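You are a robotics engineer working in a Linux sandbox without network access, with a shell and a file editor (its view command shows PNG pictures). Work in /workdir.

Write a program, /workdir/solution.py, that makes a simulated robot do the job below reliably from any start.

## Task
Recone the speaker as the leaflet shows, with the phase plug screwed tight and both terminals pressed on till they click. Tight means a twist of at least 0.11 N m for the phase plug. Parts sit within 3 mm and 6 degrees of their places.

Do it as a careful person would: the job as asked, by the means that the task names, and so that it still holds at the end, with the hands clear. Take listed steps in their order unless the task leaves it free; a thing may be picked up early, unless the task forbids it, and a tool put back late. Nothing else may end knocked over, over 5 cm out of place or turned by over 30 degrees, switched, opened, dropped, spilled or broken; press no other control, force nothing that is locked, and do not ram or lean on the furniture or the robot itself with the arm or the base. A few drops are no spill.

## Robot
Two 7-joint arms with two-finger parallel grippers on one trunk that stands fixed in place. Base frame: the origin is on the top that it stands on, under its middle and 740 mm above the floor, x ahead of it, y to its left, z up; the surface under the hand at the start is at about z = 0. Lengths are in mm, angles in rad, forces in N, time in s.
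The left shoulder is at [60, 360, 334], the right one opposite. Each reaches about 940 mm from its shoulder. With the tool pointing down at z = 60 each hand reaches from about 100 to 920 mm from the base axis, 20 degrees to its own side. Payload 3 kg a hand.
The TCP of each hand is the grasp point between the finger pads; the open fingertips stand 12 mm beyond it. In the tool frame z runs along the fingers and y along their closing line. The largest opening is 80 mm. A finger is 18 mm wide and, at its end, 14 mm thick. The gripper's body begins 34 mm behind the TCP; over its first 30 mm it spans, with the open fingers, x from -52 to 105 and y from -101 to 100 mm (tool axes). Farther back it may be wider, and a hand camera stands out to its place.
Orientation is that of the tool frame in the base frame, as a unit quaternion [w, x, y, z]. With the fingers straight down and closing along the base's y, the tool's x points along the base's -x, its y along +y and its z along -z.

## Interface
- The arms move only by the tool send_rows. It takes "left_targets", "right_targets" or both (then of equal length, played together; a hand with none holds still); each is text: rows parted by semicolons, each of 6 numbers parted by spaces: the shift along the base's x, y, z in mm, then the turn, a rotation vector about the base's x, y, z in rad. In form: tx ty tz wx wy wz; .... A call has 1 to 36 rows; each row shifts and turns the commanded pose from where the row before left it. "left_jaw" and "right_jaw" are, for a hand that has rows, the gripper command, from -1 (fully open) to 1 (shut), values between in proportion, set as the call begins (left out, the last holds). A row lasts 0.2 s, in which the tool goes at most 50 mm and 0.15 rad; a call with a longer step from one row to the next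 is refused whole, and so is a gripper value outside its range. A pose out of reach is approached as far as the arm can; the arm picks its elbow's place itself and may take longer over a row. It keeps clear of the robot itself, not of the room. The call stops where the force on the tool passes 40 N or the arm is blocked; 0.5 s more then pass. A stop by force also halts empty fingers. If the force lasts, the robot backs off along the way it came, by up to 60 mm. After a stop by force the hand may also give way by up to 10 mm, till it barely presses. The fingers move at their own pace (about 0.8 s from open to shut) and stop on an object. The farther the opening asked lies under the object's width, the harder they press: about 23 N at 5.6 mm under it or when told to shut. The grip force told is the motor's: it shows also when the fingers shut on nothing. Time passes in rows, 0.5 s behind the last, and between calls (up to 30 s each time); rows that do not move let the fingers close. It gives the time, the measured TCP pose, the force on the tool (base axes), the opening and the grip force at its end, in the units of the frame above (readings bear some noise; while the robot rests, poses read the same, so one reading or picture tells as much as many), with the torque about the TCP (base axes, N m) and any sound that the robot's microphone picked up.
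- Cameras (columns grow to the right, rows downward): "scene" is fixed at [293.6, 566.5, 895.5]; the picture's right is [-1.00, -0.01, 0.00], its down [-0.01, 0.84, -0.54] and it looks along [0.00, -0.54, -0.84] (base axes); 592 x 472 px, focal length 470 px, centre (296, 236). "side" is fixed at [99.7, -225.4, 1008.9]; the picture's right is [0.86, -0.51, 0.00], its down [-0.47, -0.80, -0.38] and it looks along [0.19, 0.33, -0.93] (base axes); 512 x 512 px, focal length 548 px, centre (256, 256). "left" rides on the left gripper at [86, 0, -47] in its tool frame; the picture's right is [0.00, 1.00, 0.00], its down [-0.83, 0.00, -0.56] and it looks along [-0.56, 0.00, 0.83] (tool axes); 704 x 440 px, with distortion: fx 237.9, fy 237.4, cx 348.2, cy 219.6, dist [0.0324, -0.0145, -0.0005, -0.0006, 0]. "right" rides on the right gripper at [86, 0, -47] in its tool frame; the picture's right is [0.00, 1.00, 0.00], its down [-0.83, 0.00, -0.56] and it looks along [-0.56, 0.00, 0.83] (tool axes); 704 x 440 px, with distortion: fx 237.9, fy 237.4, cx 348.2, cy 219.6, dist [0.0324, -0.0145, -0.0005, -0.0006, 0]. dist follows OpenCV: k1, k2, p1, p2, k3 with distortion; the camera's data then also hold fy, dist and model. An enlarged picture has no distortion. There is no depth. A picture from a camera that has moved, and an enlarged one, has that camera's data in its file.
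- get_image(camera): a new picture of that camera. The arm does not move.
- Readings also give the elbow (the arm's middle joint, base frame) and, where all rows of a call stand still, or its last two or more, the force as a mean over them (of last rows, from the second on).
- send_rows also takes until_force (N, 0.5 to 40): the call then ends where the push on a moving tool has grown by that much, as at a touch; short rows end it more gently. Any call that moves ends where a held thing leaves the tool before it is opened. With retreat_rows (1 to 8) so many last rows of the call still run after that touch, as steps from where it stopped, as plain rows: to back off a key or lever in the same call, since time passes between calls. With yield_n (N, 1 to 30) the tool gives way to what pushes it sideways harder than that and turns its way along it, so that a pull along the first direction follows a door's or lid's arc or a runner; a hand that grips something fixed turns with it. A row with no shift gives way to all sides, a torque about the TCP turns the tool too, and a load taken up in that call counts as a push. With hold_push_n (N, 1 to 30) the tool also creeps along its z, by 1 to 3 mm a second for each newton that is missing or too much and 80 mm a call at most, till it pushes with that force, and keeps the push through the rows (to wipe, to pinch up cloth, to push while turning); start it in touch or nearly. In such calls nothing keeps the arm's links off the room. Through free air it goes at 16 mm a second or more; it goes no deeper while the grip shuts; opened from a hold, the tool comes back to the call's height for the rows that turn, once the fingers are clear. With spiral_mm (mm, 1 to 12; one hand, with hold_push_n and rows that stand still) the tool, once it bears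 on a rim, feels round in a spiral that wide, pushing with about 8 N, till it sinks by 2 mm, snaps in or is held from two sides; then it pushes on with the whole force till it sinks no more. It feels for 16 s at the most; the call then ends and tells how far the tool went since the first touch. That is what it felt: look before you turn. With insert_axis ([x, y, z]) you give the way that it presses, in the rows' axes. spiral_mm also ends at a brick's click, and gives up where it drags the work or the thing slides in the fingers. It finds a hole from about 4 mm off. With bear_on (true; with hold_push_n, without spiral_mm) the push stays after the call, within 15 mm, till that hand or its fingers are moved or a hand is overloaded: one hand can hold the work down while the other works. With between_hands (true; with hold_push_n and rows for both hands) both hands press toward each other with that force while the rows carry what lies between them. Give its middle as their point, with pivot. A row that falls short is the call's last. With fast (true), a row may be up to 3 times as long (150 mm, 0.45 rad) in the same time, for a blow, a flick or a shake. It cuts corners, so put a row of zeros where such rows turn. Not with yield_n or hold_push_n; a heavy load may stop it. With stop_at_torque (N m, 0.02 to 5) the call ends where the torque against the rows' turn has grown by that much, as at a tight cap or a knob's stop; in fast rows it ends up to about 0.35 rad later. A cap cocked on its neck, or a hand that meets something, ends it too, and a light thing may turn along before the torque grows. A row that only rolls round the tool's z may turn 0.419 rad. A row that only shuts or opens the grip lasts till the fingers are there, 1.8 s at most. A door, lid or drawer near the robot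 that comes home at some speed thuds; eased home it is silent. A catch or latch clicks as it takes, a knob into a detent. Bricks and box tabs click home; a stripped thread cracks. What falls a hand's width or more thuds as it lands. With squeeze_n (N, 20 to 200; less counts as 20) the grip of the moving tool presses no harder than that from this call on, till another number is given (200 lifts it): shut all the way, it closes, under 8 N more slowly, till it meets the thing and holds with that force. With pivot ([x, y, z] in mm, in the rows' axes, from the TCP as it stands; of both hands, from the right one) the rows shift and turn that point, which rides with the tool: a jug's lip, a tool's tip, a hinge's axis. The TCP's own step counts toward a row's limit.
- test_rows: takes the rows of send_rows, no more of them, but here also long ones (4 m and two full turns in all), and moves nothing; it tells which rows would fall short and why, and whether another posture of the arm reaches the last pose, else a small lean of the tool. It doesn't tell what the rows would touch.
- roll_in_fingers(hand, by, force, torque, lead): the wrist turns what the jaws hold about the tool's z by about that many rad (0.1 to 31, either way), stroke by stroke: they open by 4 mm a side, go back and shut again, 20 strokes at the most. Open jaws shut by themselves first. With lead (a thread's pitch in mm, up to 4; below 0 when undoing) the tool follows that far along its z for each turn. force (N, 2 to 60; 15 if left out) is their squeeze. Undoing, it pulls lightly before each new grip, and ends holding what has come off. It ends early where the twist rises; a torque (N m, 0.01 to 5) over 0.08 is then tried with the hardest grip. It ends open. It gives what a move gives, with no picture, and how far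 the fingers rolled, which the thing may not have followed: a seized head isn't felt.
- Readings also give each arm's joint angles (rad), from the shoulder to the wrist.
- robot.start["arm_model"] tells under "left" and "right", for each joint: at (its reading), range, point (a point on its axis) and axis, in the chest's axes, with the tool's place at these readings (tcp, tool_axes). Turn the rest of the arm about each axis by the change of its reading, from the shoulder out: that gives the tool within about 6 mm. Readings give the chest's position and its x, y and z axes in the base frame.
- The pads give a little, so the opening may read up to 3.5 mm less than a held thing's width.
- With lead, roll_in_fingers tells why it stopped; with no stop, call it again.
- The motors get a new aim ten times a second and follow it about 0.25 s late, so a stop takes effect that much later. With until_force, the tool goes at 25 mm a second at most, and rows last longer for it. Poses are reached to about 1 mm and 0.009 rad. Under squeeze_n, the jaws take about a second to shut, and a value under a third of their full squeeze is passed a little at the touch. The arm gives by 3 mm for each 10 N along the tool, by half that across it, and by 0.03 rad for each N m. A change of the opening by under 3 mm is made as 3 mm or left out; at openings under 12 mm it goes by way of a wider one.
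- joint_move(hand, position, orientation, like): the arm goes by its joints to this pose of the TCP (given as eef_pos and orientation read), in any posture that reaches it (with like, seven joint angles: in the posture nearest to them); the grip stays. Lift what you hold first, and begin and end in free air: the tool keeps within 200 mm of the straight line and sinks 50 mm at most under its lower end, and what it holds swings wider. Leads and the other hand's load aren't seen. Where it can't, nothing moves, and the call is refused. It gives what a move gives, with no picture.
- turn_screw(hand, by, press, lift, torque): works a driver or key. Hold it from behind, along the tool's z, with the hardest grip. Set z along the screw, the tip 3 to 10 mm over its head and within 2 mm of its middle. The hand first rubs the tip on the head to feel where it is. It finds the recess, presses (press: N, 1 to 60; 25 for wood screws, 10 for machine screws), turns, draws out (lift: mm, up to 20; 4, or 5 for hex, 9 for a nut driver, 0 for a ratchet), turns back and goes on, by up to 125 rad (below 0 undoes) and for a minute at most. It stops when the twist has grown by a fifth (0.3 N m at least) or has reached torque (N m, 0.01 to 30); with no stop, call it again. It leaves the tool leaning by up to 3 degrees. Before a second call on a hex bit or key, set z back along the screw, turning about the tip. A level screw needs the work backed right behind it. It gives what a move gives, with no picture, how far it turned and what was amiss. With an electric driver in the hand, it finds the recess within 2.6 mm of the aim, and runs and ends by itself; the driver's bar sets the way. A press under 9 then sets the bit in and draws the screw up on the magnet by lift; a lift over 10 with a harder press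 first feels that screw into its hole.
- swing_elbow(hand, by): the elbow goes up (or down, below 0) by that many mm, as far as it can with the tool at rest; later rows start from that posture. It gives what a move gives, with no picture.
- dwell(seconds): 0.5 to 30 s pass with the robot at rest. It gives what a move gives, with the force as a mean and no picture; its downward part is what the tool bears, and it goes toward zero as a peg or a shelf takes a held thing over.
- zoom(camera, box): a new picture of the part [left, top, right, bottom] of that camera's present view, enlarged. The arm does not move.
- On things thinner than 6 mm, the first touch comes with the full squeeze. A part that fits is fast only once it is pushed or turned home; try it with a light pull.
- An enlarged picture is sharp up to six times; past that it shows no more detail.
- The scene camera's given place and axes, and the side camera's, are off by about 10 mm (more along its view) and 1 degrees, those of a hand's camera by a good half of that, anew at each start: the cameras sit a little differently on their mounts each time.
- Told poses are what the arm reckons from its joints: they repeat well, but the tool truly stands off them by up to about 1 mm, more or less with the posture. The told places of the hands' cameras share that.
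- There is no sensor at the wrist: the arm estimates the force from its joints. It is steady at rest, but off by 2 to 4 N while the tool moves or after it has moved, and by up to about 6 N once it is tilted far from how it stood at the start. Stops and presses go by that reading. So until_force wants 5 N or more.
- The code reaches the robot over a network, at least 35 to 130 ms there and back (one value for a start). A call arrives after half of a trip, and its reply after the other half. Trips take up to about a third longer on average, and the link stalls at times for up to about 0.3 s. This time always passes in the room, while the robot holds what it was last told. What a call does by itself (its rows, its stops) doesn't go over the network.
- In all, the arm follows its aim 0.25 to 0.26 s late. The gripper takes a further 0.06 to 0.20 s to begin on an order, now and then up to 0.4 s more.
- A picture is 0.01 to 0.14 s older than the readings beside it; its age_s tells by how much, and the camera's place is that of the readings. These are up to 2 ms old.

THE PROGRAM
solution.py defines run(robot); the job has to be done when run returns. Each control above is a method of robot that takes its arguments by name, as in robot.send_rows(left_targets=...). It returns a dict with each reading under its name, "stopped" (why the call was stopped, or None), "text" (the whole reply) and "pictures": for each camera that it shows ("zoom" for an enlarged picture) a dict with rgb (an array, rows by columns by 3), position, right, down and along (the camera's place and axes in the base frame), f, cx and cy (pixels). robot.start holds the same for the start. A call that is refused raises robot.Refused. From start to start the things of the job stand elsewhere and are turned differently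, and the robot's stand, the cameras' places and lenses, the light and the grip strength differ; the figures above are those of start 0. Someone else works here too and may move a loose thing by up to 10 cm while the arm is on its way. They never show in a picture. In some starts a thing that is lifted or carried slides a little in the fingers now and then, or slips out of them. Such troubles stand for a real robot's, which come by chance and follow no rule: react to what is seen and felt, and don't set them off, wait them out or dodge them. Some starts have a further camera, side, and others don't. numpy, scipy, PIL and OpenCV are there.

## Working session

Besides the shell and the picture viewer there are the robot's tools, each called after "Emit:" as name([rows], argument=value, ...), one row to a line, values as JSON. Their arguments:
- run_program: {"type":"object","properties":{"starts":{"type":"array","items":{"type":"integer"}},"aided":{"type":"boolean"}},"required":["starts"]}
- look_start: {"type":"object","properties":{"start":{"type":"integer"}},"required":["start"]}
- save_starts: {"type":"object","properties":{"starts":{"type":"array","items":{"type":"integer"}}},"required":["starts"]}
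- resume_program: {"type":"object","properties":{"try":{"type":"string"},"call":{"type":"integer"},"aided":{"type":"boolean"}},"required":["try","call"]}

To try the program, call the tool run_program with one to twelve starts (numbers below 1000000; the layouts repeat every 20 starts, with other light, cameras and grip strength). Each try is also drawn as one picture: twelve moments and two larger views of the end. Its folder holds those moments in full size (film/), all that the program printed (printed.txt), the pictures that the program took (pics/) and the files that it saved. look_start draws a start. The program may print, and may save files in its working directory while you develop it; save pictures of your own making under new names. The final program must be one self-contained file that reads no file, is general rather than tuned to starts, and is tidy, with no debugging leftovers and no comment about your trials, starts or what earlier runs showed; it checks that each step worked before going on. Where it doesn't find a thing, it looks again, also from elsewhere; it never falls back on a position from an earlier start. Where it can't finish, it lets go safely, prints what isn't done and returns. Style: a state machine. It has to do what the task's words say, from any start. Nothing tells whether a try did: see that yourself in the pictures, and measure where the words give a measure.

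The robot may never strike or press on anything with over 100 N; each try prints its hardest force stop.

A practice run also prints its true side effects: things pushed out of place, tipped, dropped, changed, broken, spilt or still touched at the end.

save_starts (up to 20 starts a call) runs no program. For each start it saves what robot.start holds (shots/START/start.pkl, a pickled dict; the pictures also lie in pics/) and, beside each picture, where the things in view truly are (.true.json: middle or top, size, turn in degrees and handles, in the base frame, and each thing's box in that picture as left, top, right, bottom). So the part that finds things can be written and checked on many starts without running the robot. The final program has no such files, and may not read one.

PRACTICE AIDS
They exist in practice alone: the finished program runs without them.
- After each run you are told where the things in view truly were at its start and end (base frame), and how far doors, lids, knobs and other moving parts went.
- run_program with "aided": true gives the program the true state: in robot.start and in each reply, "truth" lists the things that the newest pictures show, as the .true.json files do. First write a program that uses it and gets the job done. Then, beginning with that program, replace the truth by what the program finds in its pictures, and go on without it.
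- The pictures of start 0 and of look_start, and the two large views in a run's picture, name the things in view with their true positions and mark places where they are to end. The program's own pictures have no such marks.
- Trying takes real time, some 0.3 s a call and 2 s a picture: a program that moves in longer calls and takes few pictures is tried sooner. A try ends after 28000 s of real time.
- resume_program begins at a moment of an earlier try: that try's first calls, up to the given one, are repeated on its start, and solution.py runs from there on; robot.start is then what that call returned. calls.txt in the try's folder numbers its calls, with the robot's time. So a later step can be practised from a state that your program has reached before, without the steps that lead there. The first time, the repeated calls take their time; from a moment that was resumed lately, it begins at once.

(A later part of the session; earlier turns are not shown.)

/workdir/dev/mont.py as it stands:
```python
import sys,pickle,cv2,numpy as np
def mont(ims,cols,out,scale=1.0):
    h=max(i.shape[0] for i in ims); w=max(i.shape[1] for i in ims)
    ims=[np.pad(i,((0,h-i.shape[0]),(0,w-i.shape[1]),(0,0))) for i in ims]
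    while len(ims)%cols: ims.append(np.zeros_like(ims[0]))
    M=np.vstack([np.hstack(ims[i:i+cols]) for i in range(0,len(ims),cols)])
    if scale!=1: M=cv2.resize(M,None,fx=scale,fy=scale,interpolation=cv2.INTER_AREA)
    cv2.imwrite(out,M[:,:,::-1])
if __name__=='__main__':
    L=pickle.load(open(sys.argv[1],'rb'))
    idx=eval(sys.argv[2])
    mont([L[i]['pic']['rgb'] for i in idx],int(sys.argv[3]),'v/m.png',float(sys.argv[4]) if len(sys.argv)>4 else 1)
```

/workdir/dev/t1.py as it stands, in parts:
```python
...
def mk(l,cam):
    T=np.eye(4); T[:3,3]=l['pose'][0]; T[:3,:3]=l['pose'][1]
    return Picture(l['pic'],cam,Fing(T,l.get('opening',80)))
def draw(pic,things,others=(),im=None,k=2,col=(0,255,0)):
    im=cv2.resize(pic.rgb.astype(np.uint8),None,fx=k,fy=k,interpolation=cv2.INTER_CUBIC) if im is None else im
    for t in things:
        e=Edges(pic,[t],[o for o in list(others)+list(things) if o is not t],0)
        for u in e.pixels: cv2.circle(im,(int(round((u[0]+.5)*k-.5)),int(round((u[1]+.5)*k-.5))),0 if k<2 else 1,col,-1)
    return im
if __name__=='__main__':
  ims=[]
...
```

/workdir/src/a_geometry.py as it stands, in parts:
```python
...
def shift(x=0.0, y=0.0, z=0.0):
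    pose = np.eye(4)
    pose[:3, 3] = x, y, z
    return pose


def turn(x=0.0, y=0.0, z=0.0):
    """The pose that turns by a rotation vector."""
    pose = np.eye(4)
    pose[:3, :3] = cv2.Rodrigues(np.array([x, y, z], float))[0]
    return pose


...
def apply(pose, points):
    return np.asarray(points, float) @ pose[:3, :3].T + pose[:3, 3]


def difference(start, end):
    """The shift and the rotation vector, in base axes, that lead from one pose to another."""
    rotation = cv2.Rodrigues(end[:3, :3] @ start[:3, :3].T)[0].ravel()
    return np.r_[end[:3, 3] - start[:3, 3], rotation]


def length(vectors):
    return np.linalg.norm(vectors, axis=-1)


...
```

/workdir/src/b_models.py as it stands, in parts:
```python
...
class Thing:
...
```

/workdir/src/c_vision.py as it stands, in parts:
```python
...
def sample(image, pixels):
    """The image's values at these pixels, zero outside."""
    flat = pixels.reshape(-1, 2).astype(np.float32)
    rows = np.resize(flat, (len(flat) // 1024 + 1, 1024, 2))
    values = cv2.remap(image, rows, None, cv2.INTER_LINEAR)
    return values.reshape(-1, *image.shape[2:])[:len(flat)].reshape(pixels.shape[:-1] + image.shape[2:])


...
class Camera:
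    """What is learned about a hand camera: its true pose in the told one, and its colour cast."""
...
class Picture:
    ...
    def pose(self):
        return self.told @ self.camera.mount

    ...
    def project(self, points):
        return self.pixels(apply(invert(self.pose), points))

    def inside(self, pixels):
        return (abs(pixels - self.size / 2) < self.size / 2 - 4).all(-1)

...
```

View /workdir/v/m.png

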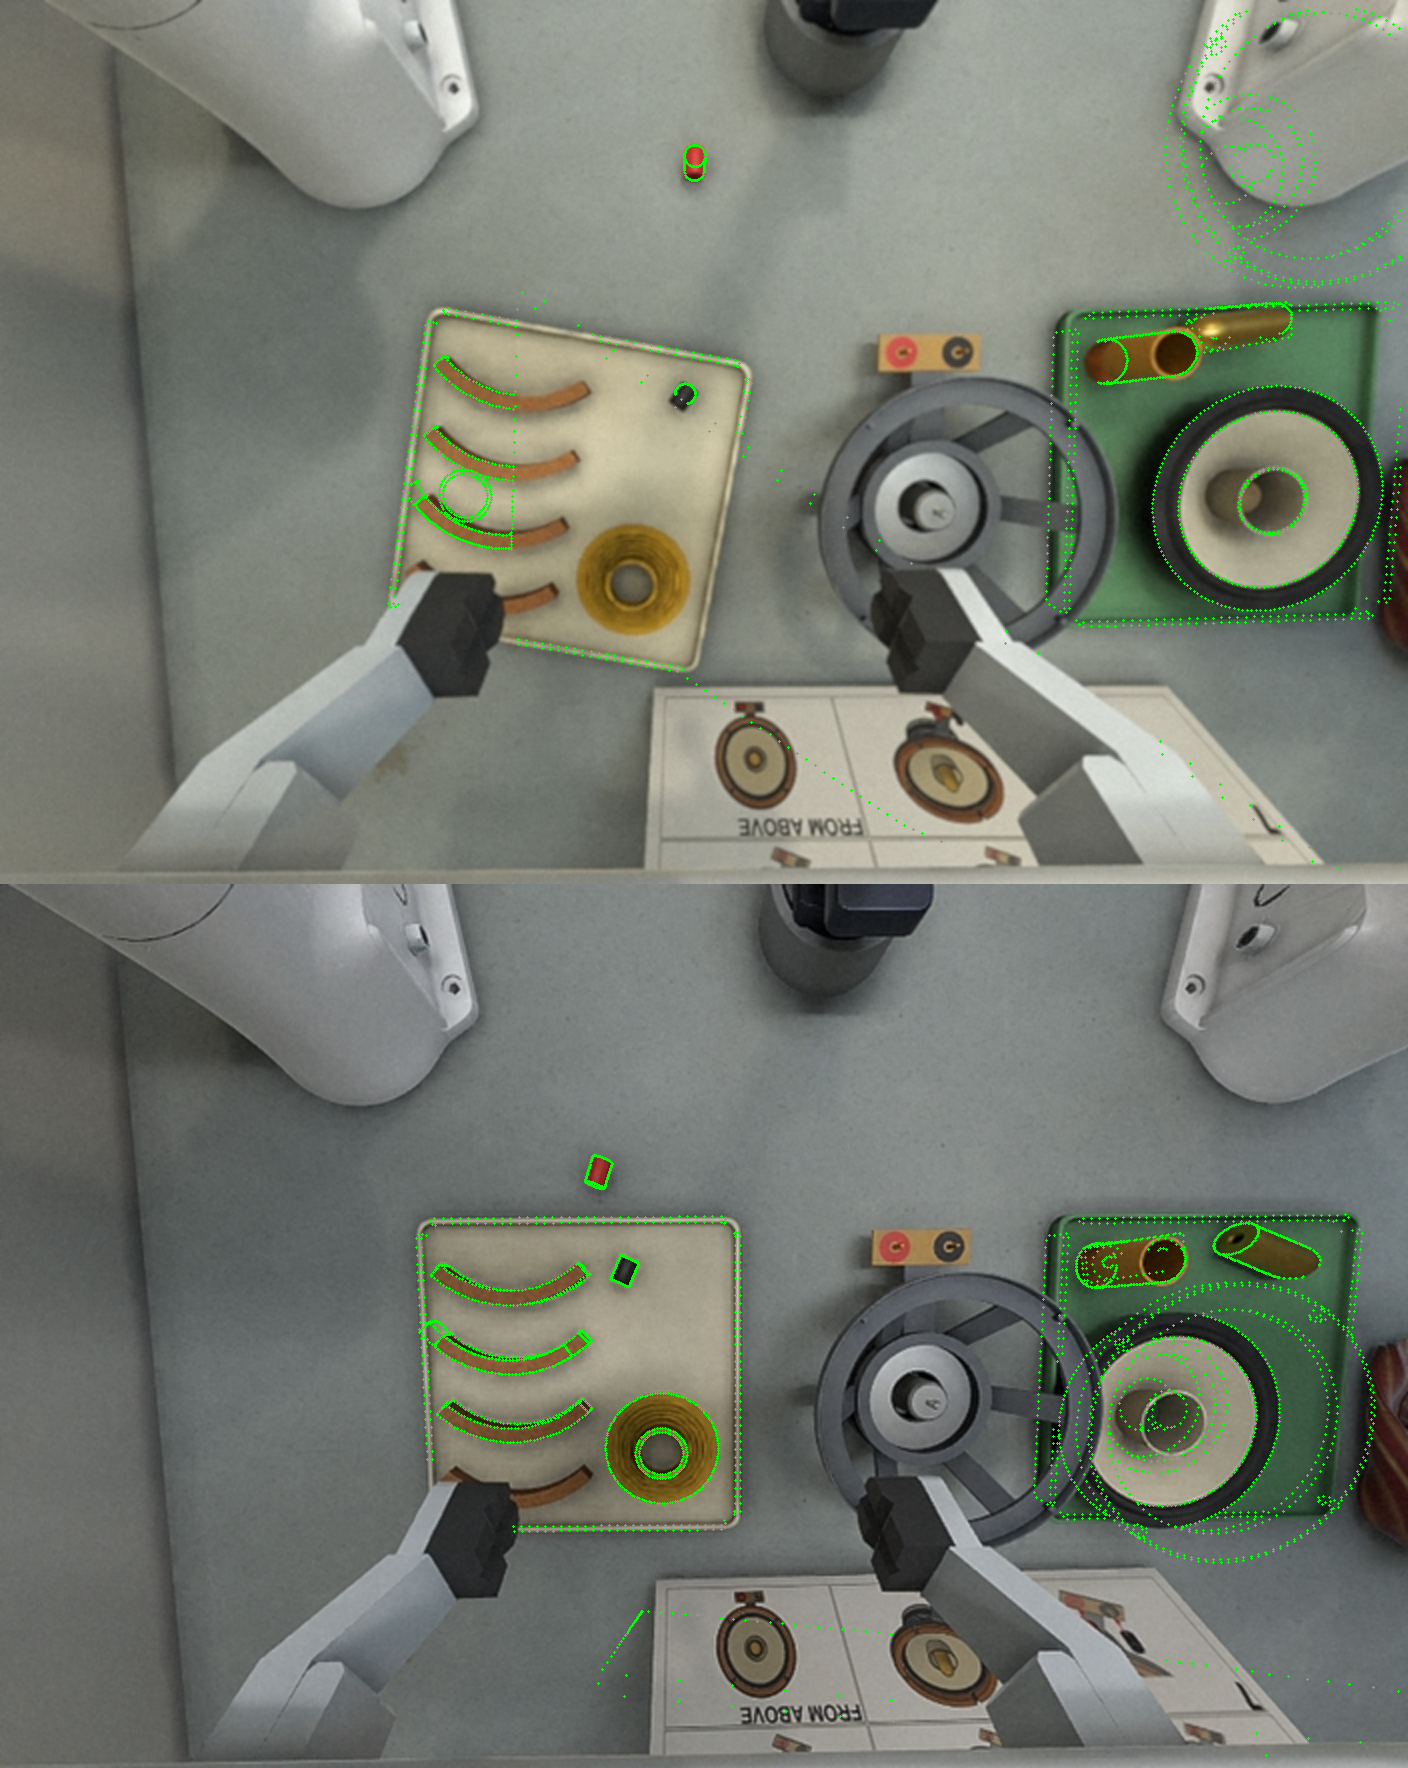

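```bash
cd /workdir && cat > dev/t2.py <<'EOF'
exec(open('dev/t1.py').read().split("if __name__")[0])
L=pickle.load(open('runs/004_start1/log.pkl','rb'))
print([(i,l['tag']) for i,l in enumerate(L[:35])])
cam=Camera(); cam.cast=np.zeros((2,1,1))
idx=[i for i,l in enumerate(L[:21]) if 'dist' not in l['pic']]
pics=[mk(L[i],cam) for i in idx]
b=Thing(BASKET,shift(357,65,0))
for r in (10,4):
    t0=time.time(); print(fit(pics[:12],[b],[],r,[10,10,1,.005,.005,.1],mount_slack=[10,10,10,.02,.02,.02]),difference(np.eye(4),b.pose)*[1,1,1,1e3,1e3,1e3],difference(np.eye(4),cam.mount)*[1,1,1,1e3,1e3,1e3],time.time()-t0)
pickle.dump(cam.mount,open('dev/mount_r1.pkl','wb'))
ims=[]
for i,p in zip(idx,pics):
    t=Thing(BASKET,b.pose.copy()); q=fit([p],[t],[],2,[2,2,1,.005,.005,.01]); print(i,round(q,2),difference(b.pose,t.pose)*[1,1,1,1e3,1e3,1e3])
    ims.append(draw(p,[t],k=1))
mont([ims[i] for i in (0,2,5,8,11,14)],2,'v/m.png')
EOF
python3 dev/t2.py
```

```text
[(0, 'Rbasket'), (1, 'Rpole'), (2, 'Rboard'), (3, 'Rbasket'), (4, 'Rpole'), (5, 'Rboard'), (6, 'Rbasket'), (7, 'Rpole'), (8, 'Rboard'), (9, 'Rbasket'), (10, 'Rpole'), (11, 'Rboard'), (12, 'Rbasket'), (13, 'Rpole'), (14, 'Rboard'), (15, 'Rbasket'), (16, 'Rpole'), (17, 'Rboard'), (18, 'Rbasket'), (19, 'Rpole'), (20, 'Rboard'), (21, 'spider'), (22, 'spider'), (23, 'spider'), (24, 'spider'), (25, 'gasket'), (26, 'gasket'), (27, 'gasket'), (28, 'gasket'), (29, 'red'), (30, 'red'), (31, 'red'), (32, 'black'), (33, 'black'), (34, 'black')]
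0.6567110594475664 [357.74  66.08  -0.73   2.12   0.15 -10.4 ] [ 1.35 -1.96 10.28  6.1  -4.39 17.67] 0.5178091526031494
0.6570783497686693 [357.73  66.09  -0.76   2.25   0.17 -10.97] [ 1.36 -1.99 10.31  6.01 -4.4  18.22] 0.4669687747955322
0 0.69 [ 0.12  0.1   0.17 -0.92 -1.07 -0.  ]
1 0.74 [-0.03  0.   -0.09 -1.62  0.26  0.  ]
2 0.35 [-0.12 -0.04 -0.03 -1.02 -1.58 -0.03]
3 0.6 [ 0.07 -0.11 -0.1   0.16 -1.07  0.25]
4 0.61 [ 0.21 -0.26 -0.18  0.22 -0.81 -0.01]
5 0.37 [-0.03 -0.31 -0.68  0.23  2.49 -0.29]
6 0.6 [-0.16  0.04  0.03  0.4  -1.41 -2.3 ]
7 0.58 [-0.14  0.    0.22 -0.39 -0.11 -0.  ]
8 0.26 [ 0.02 -0.25  0.04 -2.38 -0.46 -3.35]
9 0.69 [-0.23 -0.05 -0.09 -0.25  0.95 -0.22]
10 0.77 [ 0.25  0.28 -0.14  2.85  1.16 -1.07]
11 0.36 [ 0.35 -0.43 -0.25 -2.31  1.16 -2.55]
12 0.63 [-0.16 -0.21  0.05 -0.43 -2.81 -0.12]
13 0.67 [-0.2  -0.38  0.19 -0.81 -0.62 -0.01]
14 0.13 [ 0.56 -0.41  0.86 -2.65 -5.35  0.15]
15 0.62 [-0.02 -0.68 -0.06  0.18  0.07 -2.43]
16 0.69 [-0.04 -0.58 -0.03 -0.2  -0.97  0.9 ]
17 0.19 [ 0.54 -1.17  0.24 -0.74 -0.62 -2.62]
18 0.63 [ 0.43 -0.02  0.03 -0.65 -0.84  0.77]
19 0.62 [ 0.44 -0.09  0.22 -0.58  0.31  0.  ]
20 0.37 [ 0.27 -0.03 -0.07  1.48 -1.49 -0.08]
```

View /workdir/v/m.png

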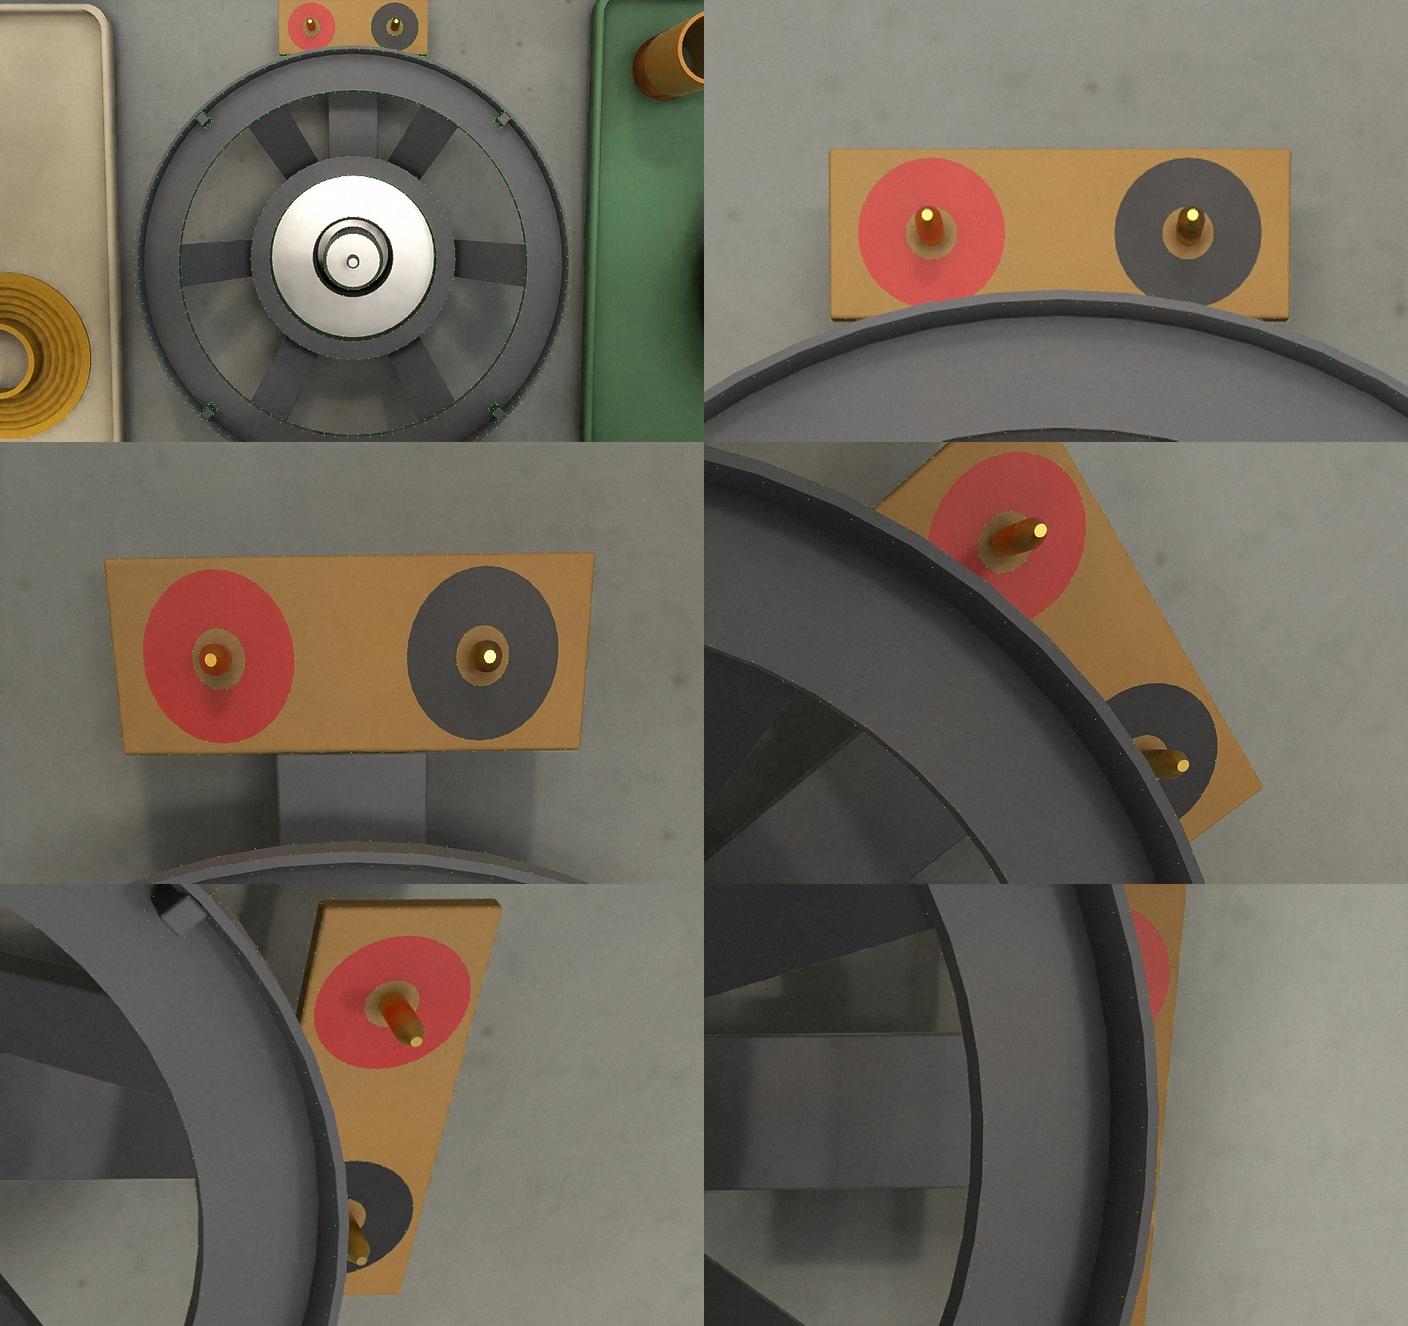

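```bash
cd /workdir && cat > dev/hough.py <<'EOF'
exec(open('dev/t1.py').read().split("if __name__")[0])
def hough(views,rr,zz,step=.1,span=math.pi,occ=True):
    rs=np.arange(*rr,step); zs=np.arange(*zz,step); H=np.zeros((len(zs),len(rs))); N=np.zeros_like(H)
    for p,T,others in views:
        g=np.hypot(length(p.slopes[0]),length(p.slopes[1])).astype(np.float32); g=g/(g+3*p.grain)
        for a in np.linspace(-span,span,60,endpoint=False)+span/60:
            R,Z=np.meshgrid(rs,zs); P=apply(T,np.dstack([R*np.cos(a),R*np.sin(a),Z])); u=p.project(P)
            ok=p.inside(u)
            if not ok.any(): continue
            H+=sample(g,u)*ok; N+=ok
    return H/np.maximum(N,20),rs,zs
def show(H,rs,zs,k=4):
    im=cv2.applyColorMap((np.clip((H-H.min())/(H.max()-H.min()),0,1)*255).astype(np.uint8),cv2.COLORMAP_INFERNO)[::-1,:,::-1]
    im=cv2.resize(im,None,fx=k,fy=k,interpolation=cv2.INTER_LINEAR).copy()
    mx=(H==cv2.dilate(H,np.ones((11,7))))&(H>H.min()+.55*(H.max()-H.min()))
    out=[]
    for i,j in zip(*np.nonzero(mx)):
        if 0<i<len(zs)-1 and 0<j<len(rs)-1:
            out.append((round(rs[j],1),round(zs[i],1),round(H[i,j],2))); cv2.putText(im,'%.1f,%.1f'%(rs[j],zs[i]),(j*k-25,(len(zs)-i)*k-6),0,.4,(0,255,255),1)
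    print([tuple(map(float,o)) for o in out]); return im
if __name__=='__main__':
    L=pickle.load(open('runs/004_start1/log.pkl','rb')); cam=Camera(pickle.load(open('dev/mount_r1.pkl','rb')),np.zeros((2,1,1)))
    V=[]
    for l in L[:21]:
        p=mk(l,cam); t=Thing(BASKET,shift(357.7,66,-.7)@turn(z=-.011)); fit([p],[t],[],2,[2,2,1,.005,.005,.01]); V.append((p,t.pose,[]))
    ims=[show(*hough(V,(84,95),(72,90)),4),show(*hough(V,(70,78),(72,90)),4),show(*hough(V,(37,52),(30,48)),4),show(*hough(V,(1,22),(30,62),.15),3)]
    mont(ims,4,'v/m.png',.8)
EOF
time python3 dev/hough.py
```

```text
[(91.1, 77.4, 0.38), (88.7, 80.0, 0.47), (89.7, 85.6, 0.56), (90.9, 85.6, 0.54), (86.6, 89.7, 0.38)]
[(73.8, 77.3, 0.51), (73.9, 80.2, 0.54)]
[(39.9, 33.9, 0.56), (49.0, 43.7, 0.49), (39.9, 43.8, 0.63)]
[(19.9, 33.7, 0.74), (14.3, 47.7, 0.62), (12.5, 49.6, 0.65), (2.9, 50.2, 0.54), (3.2, 53.1, 0.51), (3.2, 56.4, 0.52), (3.1, 58.0, 0.52), (1.9, 59.7, 0.59)]
real	0m10.082s
user	0m9.815s
sys	0m0.486s
```

View /workdir/v/m.png

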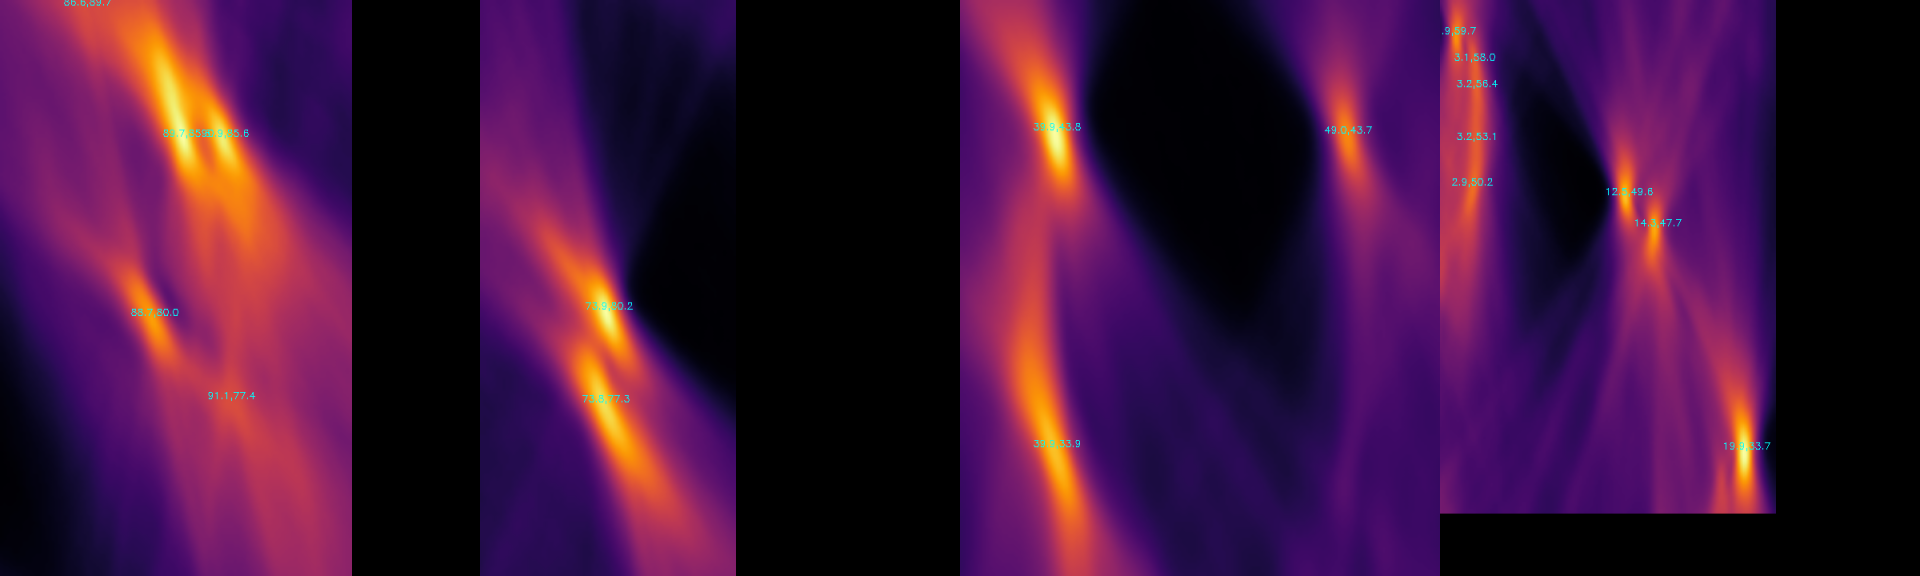

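```bash
cd /workdir && ls -la . src dev && cat src/a_geometry.py
```

```text
.:
total 44
drwxr-xr-x  9 agent agent 4096 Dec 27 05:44 .
drwxr-xr-x 22 root  root  4096 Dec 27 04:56 ..
drwxr-xr-x  2 agent agent 4096 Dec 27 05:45 dev
drwxr-xr-x  2 agent agent 4096 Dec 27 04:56 pics
drwxr-xr-x 25 agent agent 4096 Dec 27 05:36 runs
drwxr-xr-x 22 agent agent 4096 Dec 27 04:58 shots
-rw-r--r--  1 agent agent 6003 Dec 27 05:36 solution.py
drwxr-xr-x  2 agent agent 4096 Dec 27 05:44 src
drwxr-xr-x  3 agent agent 4096 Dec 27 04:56 start0
drwxr-xr-x  2 agent agent 4096 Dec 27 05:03 v

dev:
total 100
drwxr-xr-x 2 agent agent 4096 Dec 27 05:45 .
drwxr-xr-x 9 agent agent 4096 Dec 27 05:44 ..
-rw-r--r-- 1 agent agent  706 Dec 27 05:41 c1.py
-rw-r--r-- 1 agent agent  529 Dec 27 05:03 e1.py
-rw-r--r-- 1 agent agent 1925 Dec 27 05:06 e2.py
-rw-r--r-- 1 agent agent  969 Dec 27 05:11 e3.py
-rw-r--r-- 1 agent agent  903 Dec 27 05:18 e4.py
-rw-r--r-- 1 agent agent 1774 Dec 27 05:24 e5.py
-rw-r--r-- 1 agent agent  950 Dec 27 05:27 e6.py
-rw-r--r-- 1 agent agent 1963 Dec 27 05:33 e7.py
-rw-r--r-- 1 agent agent 1308 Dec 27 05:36 e8.py
-rw-r--r-- 1 agent agent 2253 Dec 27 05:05 g1.py
-rw-r--r-- 1 agent agent 2243 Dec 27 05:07 g2.py
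-rw-r--r-- 1 agent agent 1866 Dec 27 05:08 g3.py
-rw-r--r-- 1 agent agent 1754 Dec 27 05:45 hough.py
-rw-r--r-- 1 agent agent 1965 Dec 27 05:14 kin.py
-rw-r--r-- 1 agent agent 1277 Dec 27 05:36 kinonly.py
-rwxr-xr-x 1 agent agent   45 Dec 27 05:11 last.sh
-rw-r--r-- 1 agent agent  672 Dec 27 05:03 mont.py
-rw-r--r-- 1 agent agent  278 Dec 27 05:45 mount_r1.pkl
-rw-r--r-- 1 agent agent 1626 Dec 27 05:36 p1.py
-rw-r--r-- 1 agent agent 1976 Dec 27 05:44 t1.py
-rw-r--r-- 1 agent agent  883 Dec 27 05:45 t2.py
-rw-r--r-- 1 agent agent 3641 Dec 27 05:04 vis0.py
-rw-r--r-- 1 agent agent 3069 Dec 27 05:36 xlib.py

src:
total 36
drwxr-xr-x 2 agent agent  4096 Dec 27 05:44 .
drwxr-xr-x 9 agent agent  4096 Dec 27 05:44 ..
-rw-r--r-- 1 agent agent  8088 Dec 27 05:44 a_geometry.py
-rw-r--r-- 1 agent agent  5751 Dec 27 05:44 b_models.py
-rw-r--r-- 1 agent agent 10007 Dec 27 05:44 c_vision.py
"""Recone a loudspeaker with a two-armed robot.

Everything is found with the hand cameras: a search by colour proposes poses, and a fit of the
thing's edges makes them exact. A state machine (class Job) then takes the leaflet's steps in
order: find the part, pick it, stand it up if it lies, seat it, fasten it, and check it.

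Lengths are in mm and angles in rad. A pose is a 4 x 4 matrix, in the base frame unless said otherwise.
"""
import itertools
import math
from dataclasses import dataclass, field

import cv2
import numpy as np

DEG = math.pi / 180


# ---------------------------------------------------------------------------------------------
# Poses
# ---------------------------------------------------------------------------------------------

def shift(x=0.0, y=0.0, z=0.0):
    pose = np.eye(4)
    pose[:3, 3] = x, y, z
    return pose


def turn(x=0.0, y=0.0, z=0.0):
    """The pose that turns by a rotation vector."""
    pose = np.eye(4)
    pose[:3, :3] = cv2.Rodrigues(np.array([x, y, z], float))[0]
    return pose


def nudge(step):
    """The pose made of a shift and a rotation vector."""
    return shift(*step[:3]) @ turn(*step[3:])


def invert(pose):
    return np.linalg.inv(pose)


def apply(pose, points):
    return np.asarray(points, float) @ pose[:3, :3].T + pose[:3, 3]


def difference(start, end):
    """The shift and the rotation vector, in base axes, that lead from one pose to another."""
    rotation = cv2.Rodrigues(end[:3, :3] @ start[:3, :3].T)[0].ravel()
    return np.r_[end[:3, 3] - start[:3, 3], rotation]


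def length(vectors):
    return np.linalg.norm(vectors, axis=-1)


def lean(pose, other=np.eye(4)):
    """The angle between the z axes of two poses."""
    return math.acos(np.clip(pose[:3, 2] @ other[:3, 2], -1, 1))


def angles(count, span=2 * math.pi):
    return np.arange(count) * span / count


def from_quaternion(w, x, y, z):
    size = math.hypot(x, y, z)
    return turn(*np.array([x, y, z]) * 2 * math.atan2(size, w) / max(size, 1e-12))


def to_quaternion(pose):
    vector = difference(np.eye(4), pose)[3:]
    angle = length(vector)
    return [math.cos(angle / 2)] + (vector * math.sin(angle / 2) / max(angle, 1e-12)).tolist()


def pointing(heading=0.0, tilt=0.0):
    """The tool pointing down with its camera behind it; a tilt leans the wrist along the heading."""
    return turn(z=heading) @ turn(y=tilt) @ np.diag([-1.0, 1.0, -1.0, 1.0])


# ---------------------------------------------------------------------------------------------
# Shapes. Each tells its surface points, the edges seen from an eye, and what it hides.
# ---------------------------------------------------------------------------------------------

class Box:
    def __init__(self, low, high, at=np.eye(4), drawn=True):
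        self.low, self.high = np.minimum(low, high).astype(float), np.maximum(low, high).astype(float)
        self.at, self.back, self.drawn = at, invert(at), drawn

    def _ticks(self, axis, spacing):
        count = int((self.high[axis] - self.low[axis]) / spacing) + 2
        return np.linspace(self.low[axis], self.high[axis], count)

    def surface(self, spacing):
        faces = []
        for axis in range(3):
            ticks = [self._ticks(i, math.inf if i == axis else spacing) for i in range(3)]
            faces.append(np.stack(np.meshgrid(*ticks), -1).reshape(-1, 3))
        return apply(self.at, np.vstack(faces))

    def edges(self, eye, spacing):
        points, tangents = [np.empty((0, 3))], [np.empty((0, 3))]
        for axis in range(3):
            if self.drawn and self.high[axis] - self.low[axis] > 2.5:
                ticks = [self._ticks(i, spacing if i == axis else math.inf) for i in range(3)]
                ticks[axis] = (ticks[axis][1:] + ticks[axis][:-1]) / 2
                points.append(np.stack(np.meshgrid(*ticks), -1).reshape(-1, 3))
                tangents.append(np.tile(self.at[:3, axis], (len(points[-1]), 1)))
        return apply(self.at, np.vstack(points)), np.vstack(tangents)

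    def hides(self, points, eye):
        points = apply(self.back, points)
        rays = apply(self.back, eye) - points + 1e-9
        near, far = (self.low + 0.05 - points) / rays, (self.high - 0.05 - points) / rays
        enter, leave = np.minimum(near, far).max(1), np.maximum(near, far).min(1)
        return (leave > np.maximum(enter, 0)) & (enter < 1)


class Lathe:
    """A profile of (radius, height) pairs swept about z, by `span` to either side of x.

    `rings` are the circles that show as edges; `outlined` adds the silhouette of the walls.
    """

    def __init__(self, profile, rings=(), at=np.eye(4), span=math.pi, outlined=False):
        self.profile, self.rings = np.array(profile, float), rings
        self.at, self.back, self.span, self.outlined = at, invert(at), span, outlined
        self.along = np.diff(self.profile, axis=0)
        self.normal = self.along[:, ::-1] * [1, -1] / length(self.along)[:, None]
        self.level = (self.normal * self.profile[:-1]).sum(1)

    def _sections(self, spacing):
        """Points along the profile, with the number of the segment that each lies on."""
        counts = (length(self.along) / spacing).astype(int) + 1
        segment = np.repeat(np.arange(len(counts)), counts)
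        share = np.concatenate([(np.arange(n) + 0.5) / n for n in counts])
        return self.profile[segment] + share[:, None] * self.along[segment], segment

    def _ring(self, radius, height, spacing):
        count = max(12, int(2 * self.span * radius / spacing))
        angle = ((np.arange(count) + 0.5) / count * 2 - 1) * self.span
        cos, sin = np.cos(angle), np.sin(angle)
        return np.c_[radius * cos, radius * sin, np.full(count, height)], np.c_[-sin, cos, 0 * cos]

    def surface(self, spacing):
        sections = np.vstack([self._sections(spacing)[0], self.profile])
        return apply(self.at, np.vstack([self._ring(r, z, spacing)[0] for r, z in sections]))

    def edges(self, eye, spacing):
        found = [(np.empty((0, 3)), np.empty((0, 3)))] + [self._ring(r, z, spacing) for r, z in self.rings]
        if self.outlined:
            eye = apply(self.back, eye)
            sections, segment = self._sections(spacing)
            outward, upward = self.normal[segment].T
            cos = (self.level[segment] - upward * eye[2]) / (outward * math.hypot(*eye[:2]) + 1e-9)
            for side in (1, -1):
                angle = math.atan2(eye[1], eye[0]) + side * np.arccos(np.clip(cos, -1, 1))
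                radial = np.c_[np.cos(angle), np.sin(angle)]
                points = np.c_[radial * sections[:, :1], sections[:, 1]]
                tangents = np.cross(np.c_[radial * outward[:, None], upward], eye - points)
                found.append((points[abs(cos) < 1], (tangents / length(tangents)[:, None])[abs(cos) < 1]))
        points, tangents = map(np.vstack, zip(*found))
        return apply(self.at, points), tangents @ self.at[:3, :3].T

    def hides(self, points, eye):
        points = apply(self.back, points)
        rays = apply(self.back, eye) - points
        reach = length(rays)[:, None]
        (x, y, z), (dx, dy, dz) = points.T[:, :, None], (rays / reach).T[:, :, None]
        outward, upward = self.normal.T
        start, rate = self.level - upward * z, -upward * dz
        a = outward ** 2 * (dx * dx + dy * dy) - rate ** 2 + 1e-14
        b = outward ** 2 * (x * dx + y * dy) - start * rate
        c = outward ** 2 * (x * x + y * y) - start ** 2
        root = np.sqrt(np.maximum(b * b - a * c, 0))
        hidden = np.zeros(len(points), bool)
        for t in ((-b - root) / a, (-b + root) / a):
            radius = np.hypot(x + t * dx, y + t * dy)
            dr, dh = radius - self.profile[:-1, 0], z + t * dz - self.profile[:-1, 1]
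            share = (dr * self.along[:, 0] + dh * self.along[:, 1]) / (self.along ** 2).sum(1)
            hit = (t > 1.5) & (t < reach) & (abs(share - 0.5) <= 0.5) & (abs(dr * outward + dh * upward) < 1e-3)
            hidden |= (hit & (x + t * dx >= radius * math.cos(self.span))).any(1)
        return hidden
```

```bash
cd /workdir && cat src/b_models.py
```

```text
# ---------------------------------------------------------------------------------------------
# The things of the job. A part's origin is at its foot and its z axis points up when it is seated.
# ---------------------------------------------------------------------------------------------

class Model:
    """A kind of thing: its shapes, its colour, and the ways in which it rests on a flat top."""

    def __init__(self, name, shapes, colour, margin, symmetry=None, rolls=False, marks=None):
        self.name, self.shapes, self.colour, self.margin = name, shapes, colour, margin
        self.symmetry, self.rolls, self.marks = symmetry, rolls, marks or shapes
        self.surface = np.vstack([shape.surface(1.5) for shape in shapes])
        self.height = self.surface[:, 2].max()
        self.radius = length(self.surface[:, :2]).max()
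        self.rests = [(np.eye(4), symmetry)]
        if rolls:
            lying = shift(-self.height / 2, 0, self.radius) @ turn(y=90 * DEG)
            self.rests.append((lying, 2 * math.pi))

    def probes(self, rest):
        """Pairs of points just inside and just outside of the coloured outline, seen from above."""
        points = apply(rest, np.vstack([shape.surface(1.0) for shape in self.marks]))
        corner = points[:, :2].min(0) - 5
        cells = np.rint((points[:, :2] - corner) * 2).astype(int)
        mask = np.zeros(cells.max(0)[::-1] + 10, np.uint8)
        mask[cells[:, 1], cells[:, 0]] = 1
        mask = cv2.morphologyEx(mask, cv2.MORPH_CLOSE, np.ones((4, 4), np.uint8))
        outline = max(cv2.findContours(mask, cv2.RETR_EXTERNAL, cv2.CHAIN_APPROX_NONE)[0], key=len)[:, 0] / 2
        chosen = np.linspace(0, len(outline), 32, endpoint=False).astype(int)
        inward = (np.roll(outline, -5, 0) - np.roll(outline, 5, 0))[chosen, ::-1] * [1, -1]
        inward = np.c_[inward / length(inward)[:, None], np.zeros(len(chosen))]
        rim = np.array([(*xy, points[length(points[:, :2] - xy) < 2.5, 2].mean()) for xy in outline[chosen] + corner])
        return rim + self.margin * inward, rim - self.margin * inward


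@dataclass(eq=False)
class Thing:
    model: Model
    pose: np.ndarray
    quality: float = 0.0

    @property
    def middle(self):
        return apply(self.pose, (0, 0, self.model.height / 2))

    def hides(self, points, eye):
        back = invert(self.pose)
        points, eye = apply(back, points), apply(back, eye)
        return np.any([shape.hides(points, eye) for shape in self.model.shapes], axis=0)


def tray_model(name, colour, half_x, half_y, rim):
    wall, corner = 4.0, 12.0
    shapes = [Box((-half_x, -half_y, 0), (half_x, half_y, TRAY_FLOOR), drawn=False)]
    for quarter in range(4):
        far, wide = (half_x, half_y) if quarter % 2 == 0 else (half_y, half_x)
        at = turn(z=quarter * 90 * DEG)
        shapes.append(Box((far - wall, corner - wide, 0), (far, wide - corner, rim), at))
        shapes.append(Lathe([(corner, 0), (corner, rim), (corner - wall, rim), (corner - wall, 0)], span=45 * DEG,
                            at=at @ shift(far - corner, wide - corner) @ turn(z=45 * DEG)))
    return Model(name, shapes, colour, 8, symmetry=math.pi)


def terminal_model(colour):
    body = Lathe([(0, 0), (7.6, 0), (7.6, 20), (0, 20)], [(7.5, 0), (7.5, 20)], outlined=True)
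    return Model(colour + " terminal", [body], colour, 3, rolls=True)


TRAY_FLOOR = 5.0
GASKET_RADIUS, GASKET_SPAN = 82.5, 0.745
PINS = {"black": shift(-111, 20, 34.2), "red": shift(-111, -20, 34.2)}

BOARD = Box((-124, -36, 31), (-98, 36, 34.2))
BASKET = Model("basket", [
    Lathe([(91, 77), (91, 85.5), (89.3, 85.5), (89.3, 81), (74, 81), (74, 77), (91, 77)],
          [(91, 77), (91, 85.5), (89.3, 85.5), (74, 81), (74, 77)]),
    Lathe([(49, 0), (49, 43.6), (40, 43.6), (40, 33.6), (20, 33.6), (20, 12), (14.3, 12), (14.3, 47.5),
           (12.5, 49.6), (0, 49.6)], [(49, 43.6), (40, 43.6), (40, 33.6), (20, 33.6), (14.3, 47.5), (12.5, 49.6)]),
    *[Box((84, -2, 81), (91, 2, 86), turn(z=angle + 45 * DEG)) for angle in angles(4)],
    *[Lathe([(2, 0), (2, 7), (0, 10.3)], [(11.5, 0), (4, 0)], at=pin) for pin in PINS.values()],
    BOARD], "warm", 3, symmetry=2 * math.pi, marks=[BOARD])
LEAFLET = Model("leaflet", [Box((0, -210, 0), (3, 210, 326), turn(y=36 * DEG))], "paper", 10, symmetry=2 * math.pi)
TRAYS = [tray_model("cream tray", "cream", 125, 125, 13), tray_model("green tray", "green", 125, 120, 17)]

COIL = Model("voice coil", [Lathe([(14.9, 0), (16.7, 0), (16.7, 50), (14.9, 50), (14.9, 0)],
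                                  [(16.7, 0), (16.7, 50), (14.9, 50)], outlined=True)], "warm", 2.5, rolls=True)
SPIDER = Model("spider", [Lathe([(17.3, 0), (46, 0), (46, 1), (20.4, 1), (20.4, 11.5), (17.3, 11.5), (17.3, 0)],
                                [(46, 0), (46, 1), (20.4, 11.5), (17.3, 11.5), (17.3, 0)])], "warm", 4)
CONE = Model("cone", [
    Lathe([(17.3, 0), (40, 15), (66, 25.6), (71.5, 29), (77, 25.6), (84.5, 25.6)], [(66, 25.6), (84.5, 25.2)]),
    Lathe([(17.3, 4), (24.8, 28), (23.4, 28)], [(24.8, 28), (23.4, 28)])], "dark", 6)
GASKET = Model("gasket", [
    Lathe([(77, 0), (88, 0), (88, 12), (77, 12), (77, 0)], [(77, 0), (88, 0), (88, 12), (77, 12)],
          at=shift(-GASKET_RADIUS), span=GASKET_SPAN),
    *[Box((77, 0, 0), (88, -0.3 * end, 12), shift(-GASKET_RADIUS) @ turn(z=end * GASKET_SPAN)) for end in (1, -1)],
], "warm", 3, symmetry=2 * math.pi)
PLUG = Model("phase plug", [Lathe([(0, 0), (13, 0)] + [(13 * math.cos(a), 47 + 16 * math.sin(a))
                                                       for a in np.linspace(0, math.pi / 2, 13)],
                                  [(13, 0)], outlined=True)], "warm", 3, rolls=True)
BLACK, RED = terminal_model("black"), terminal_model("red")
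```

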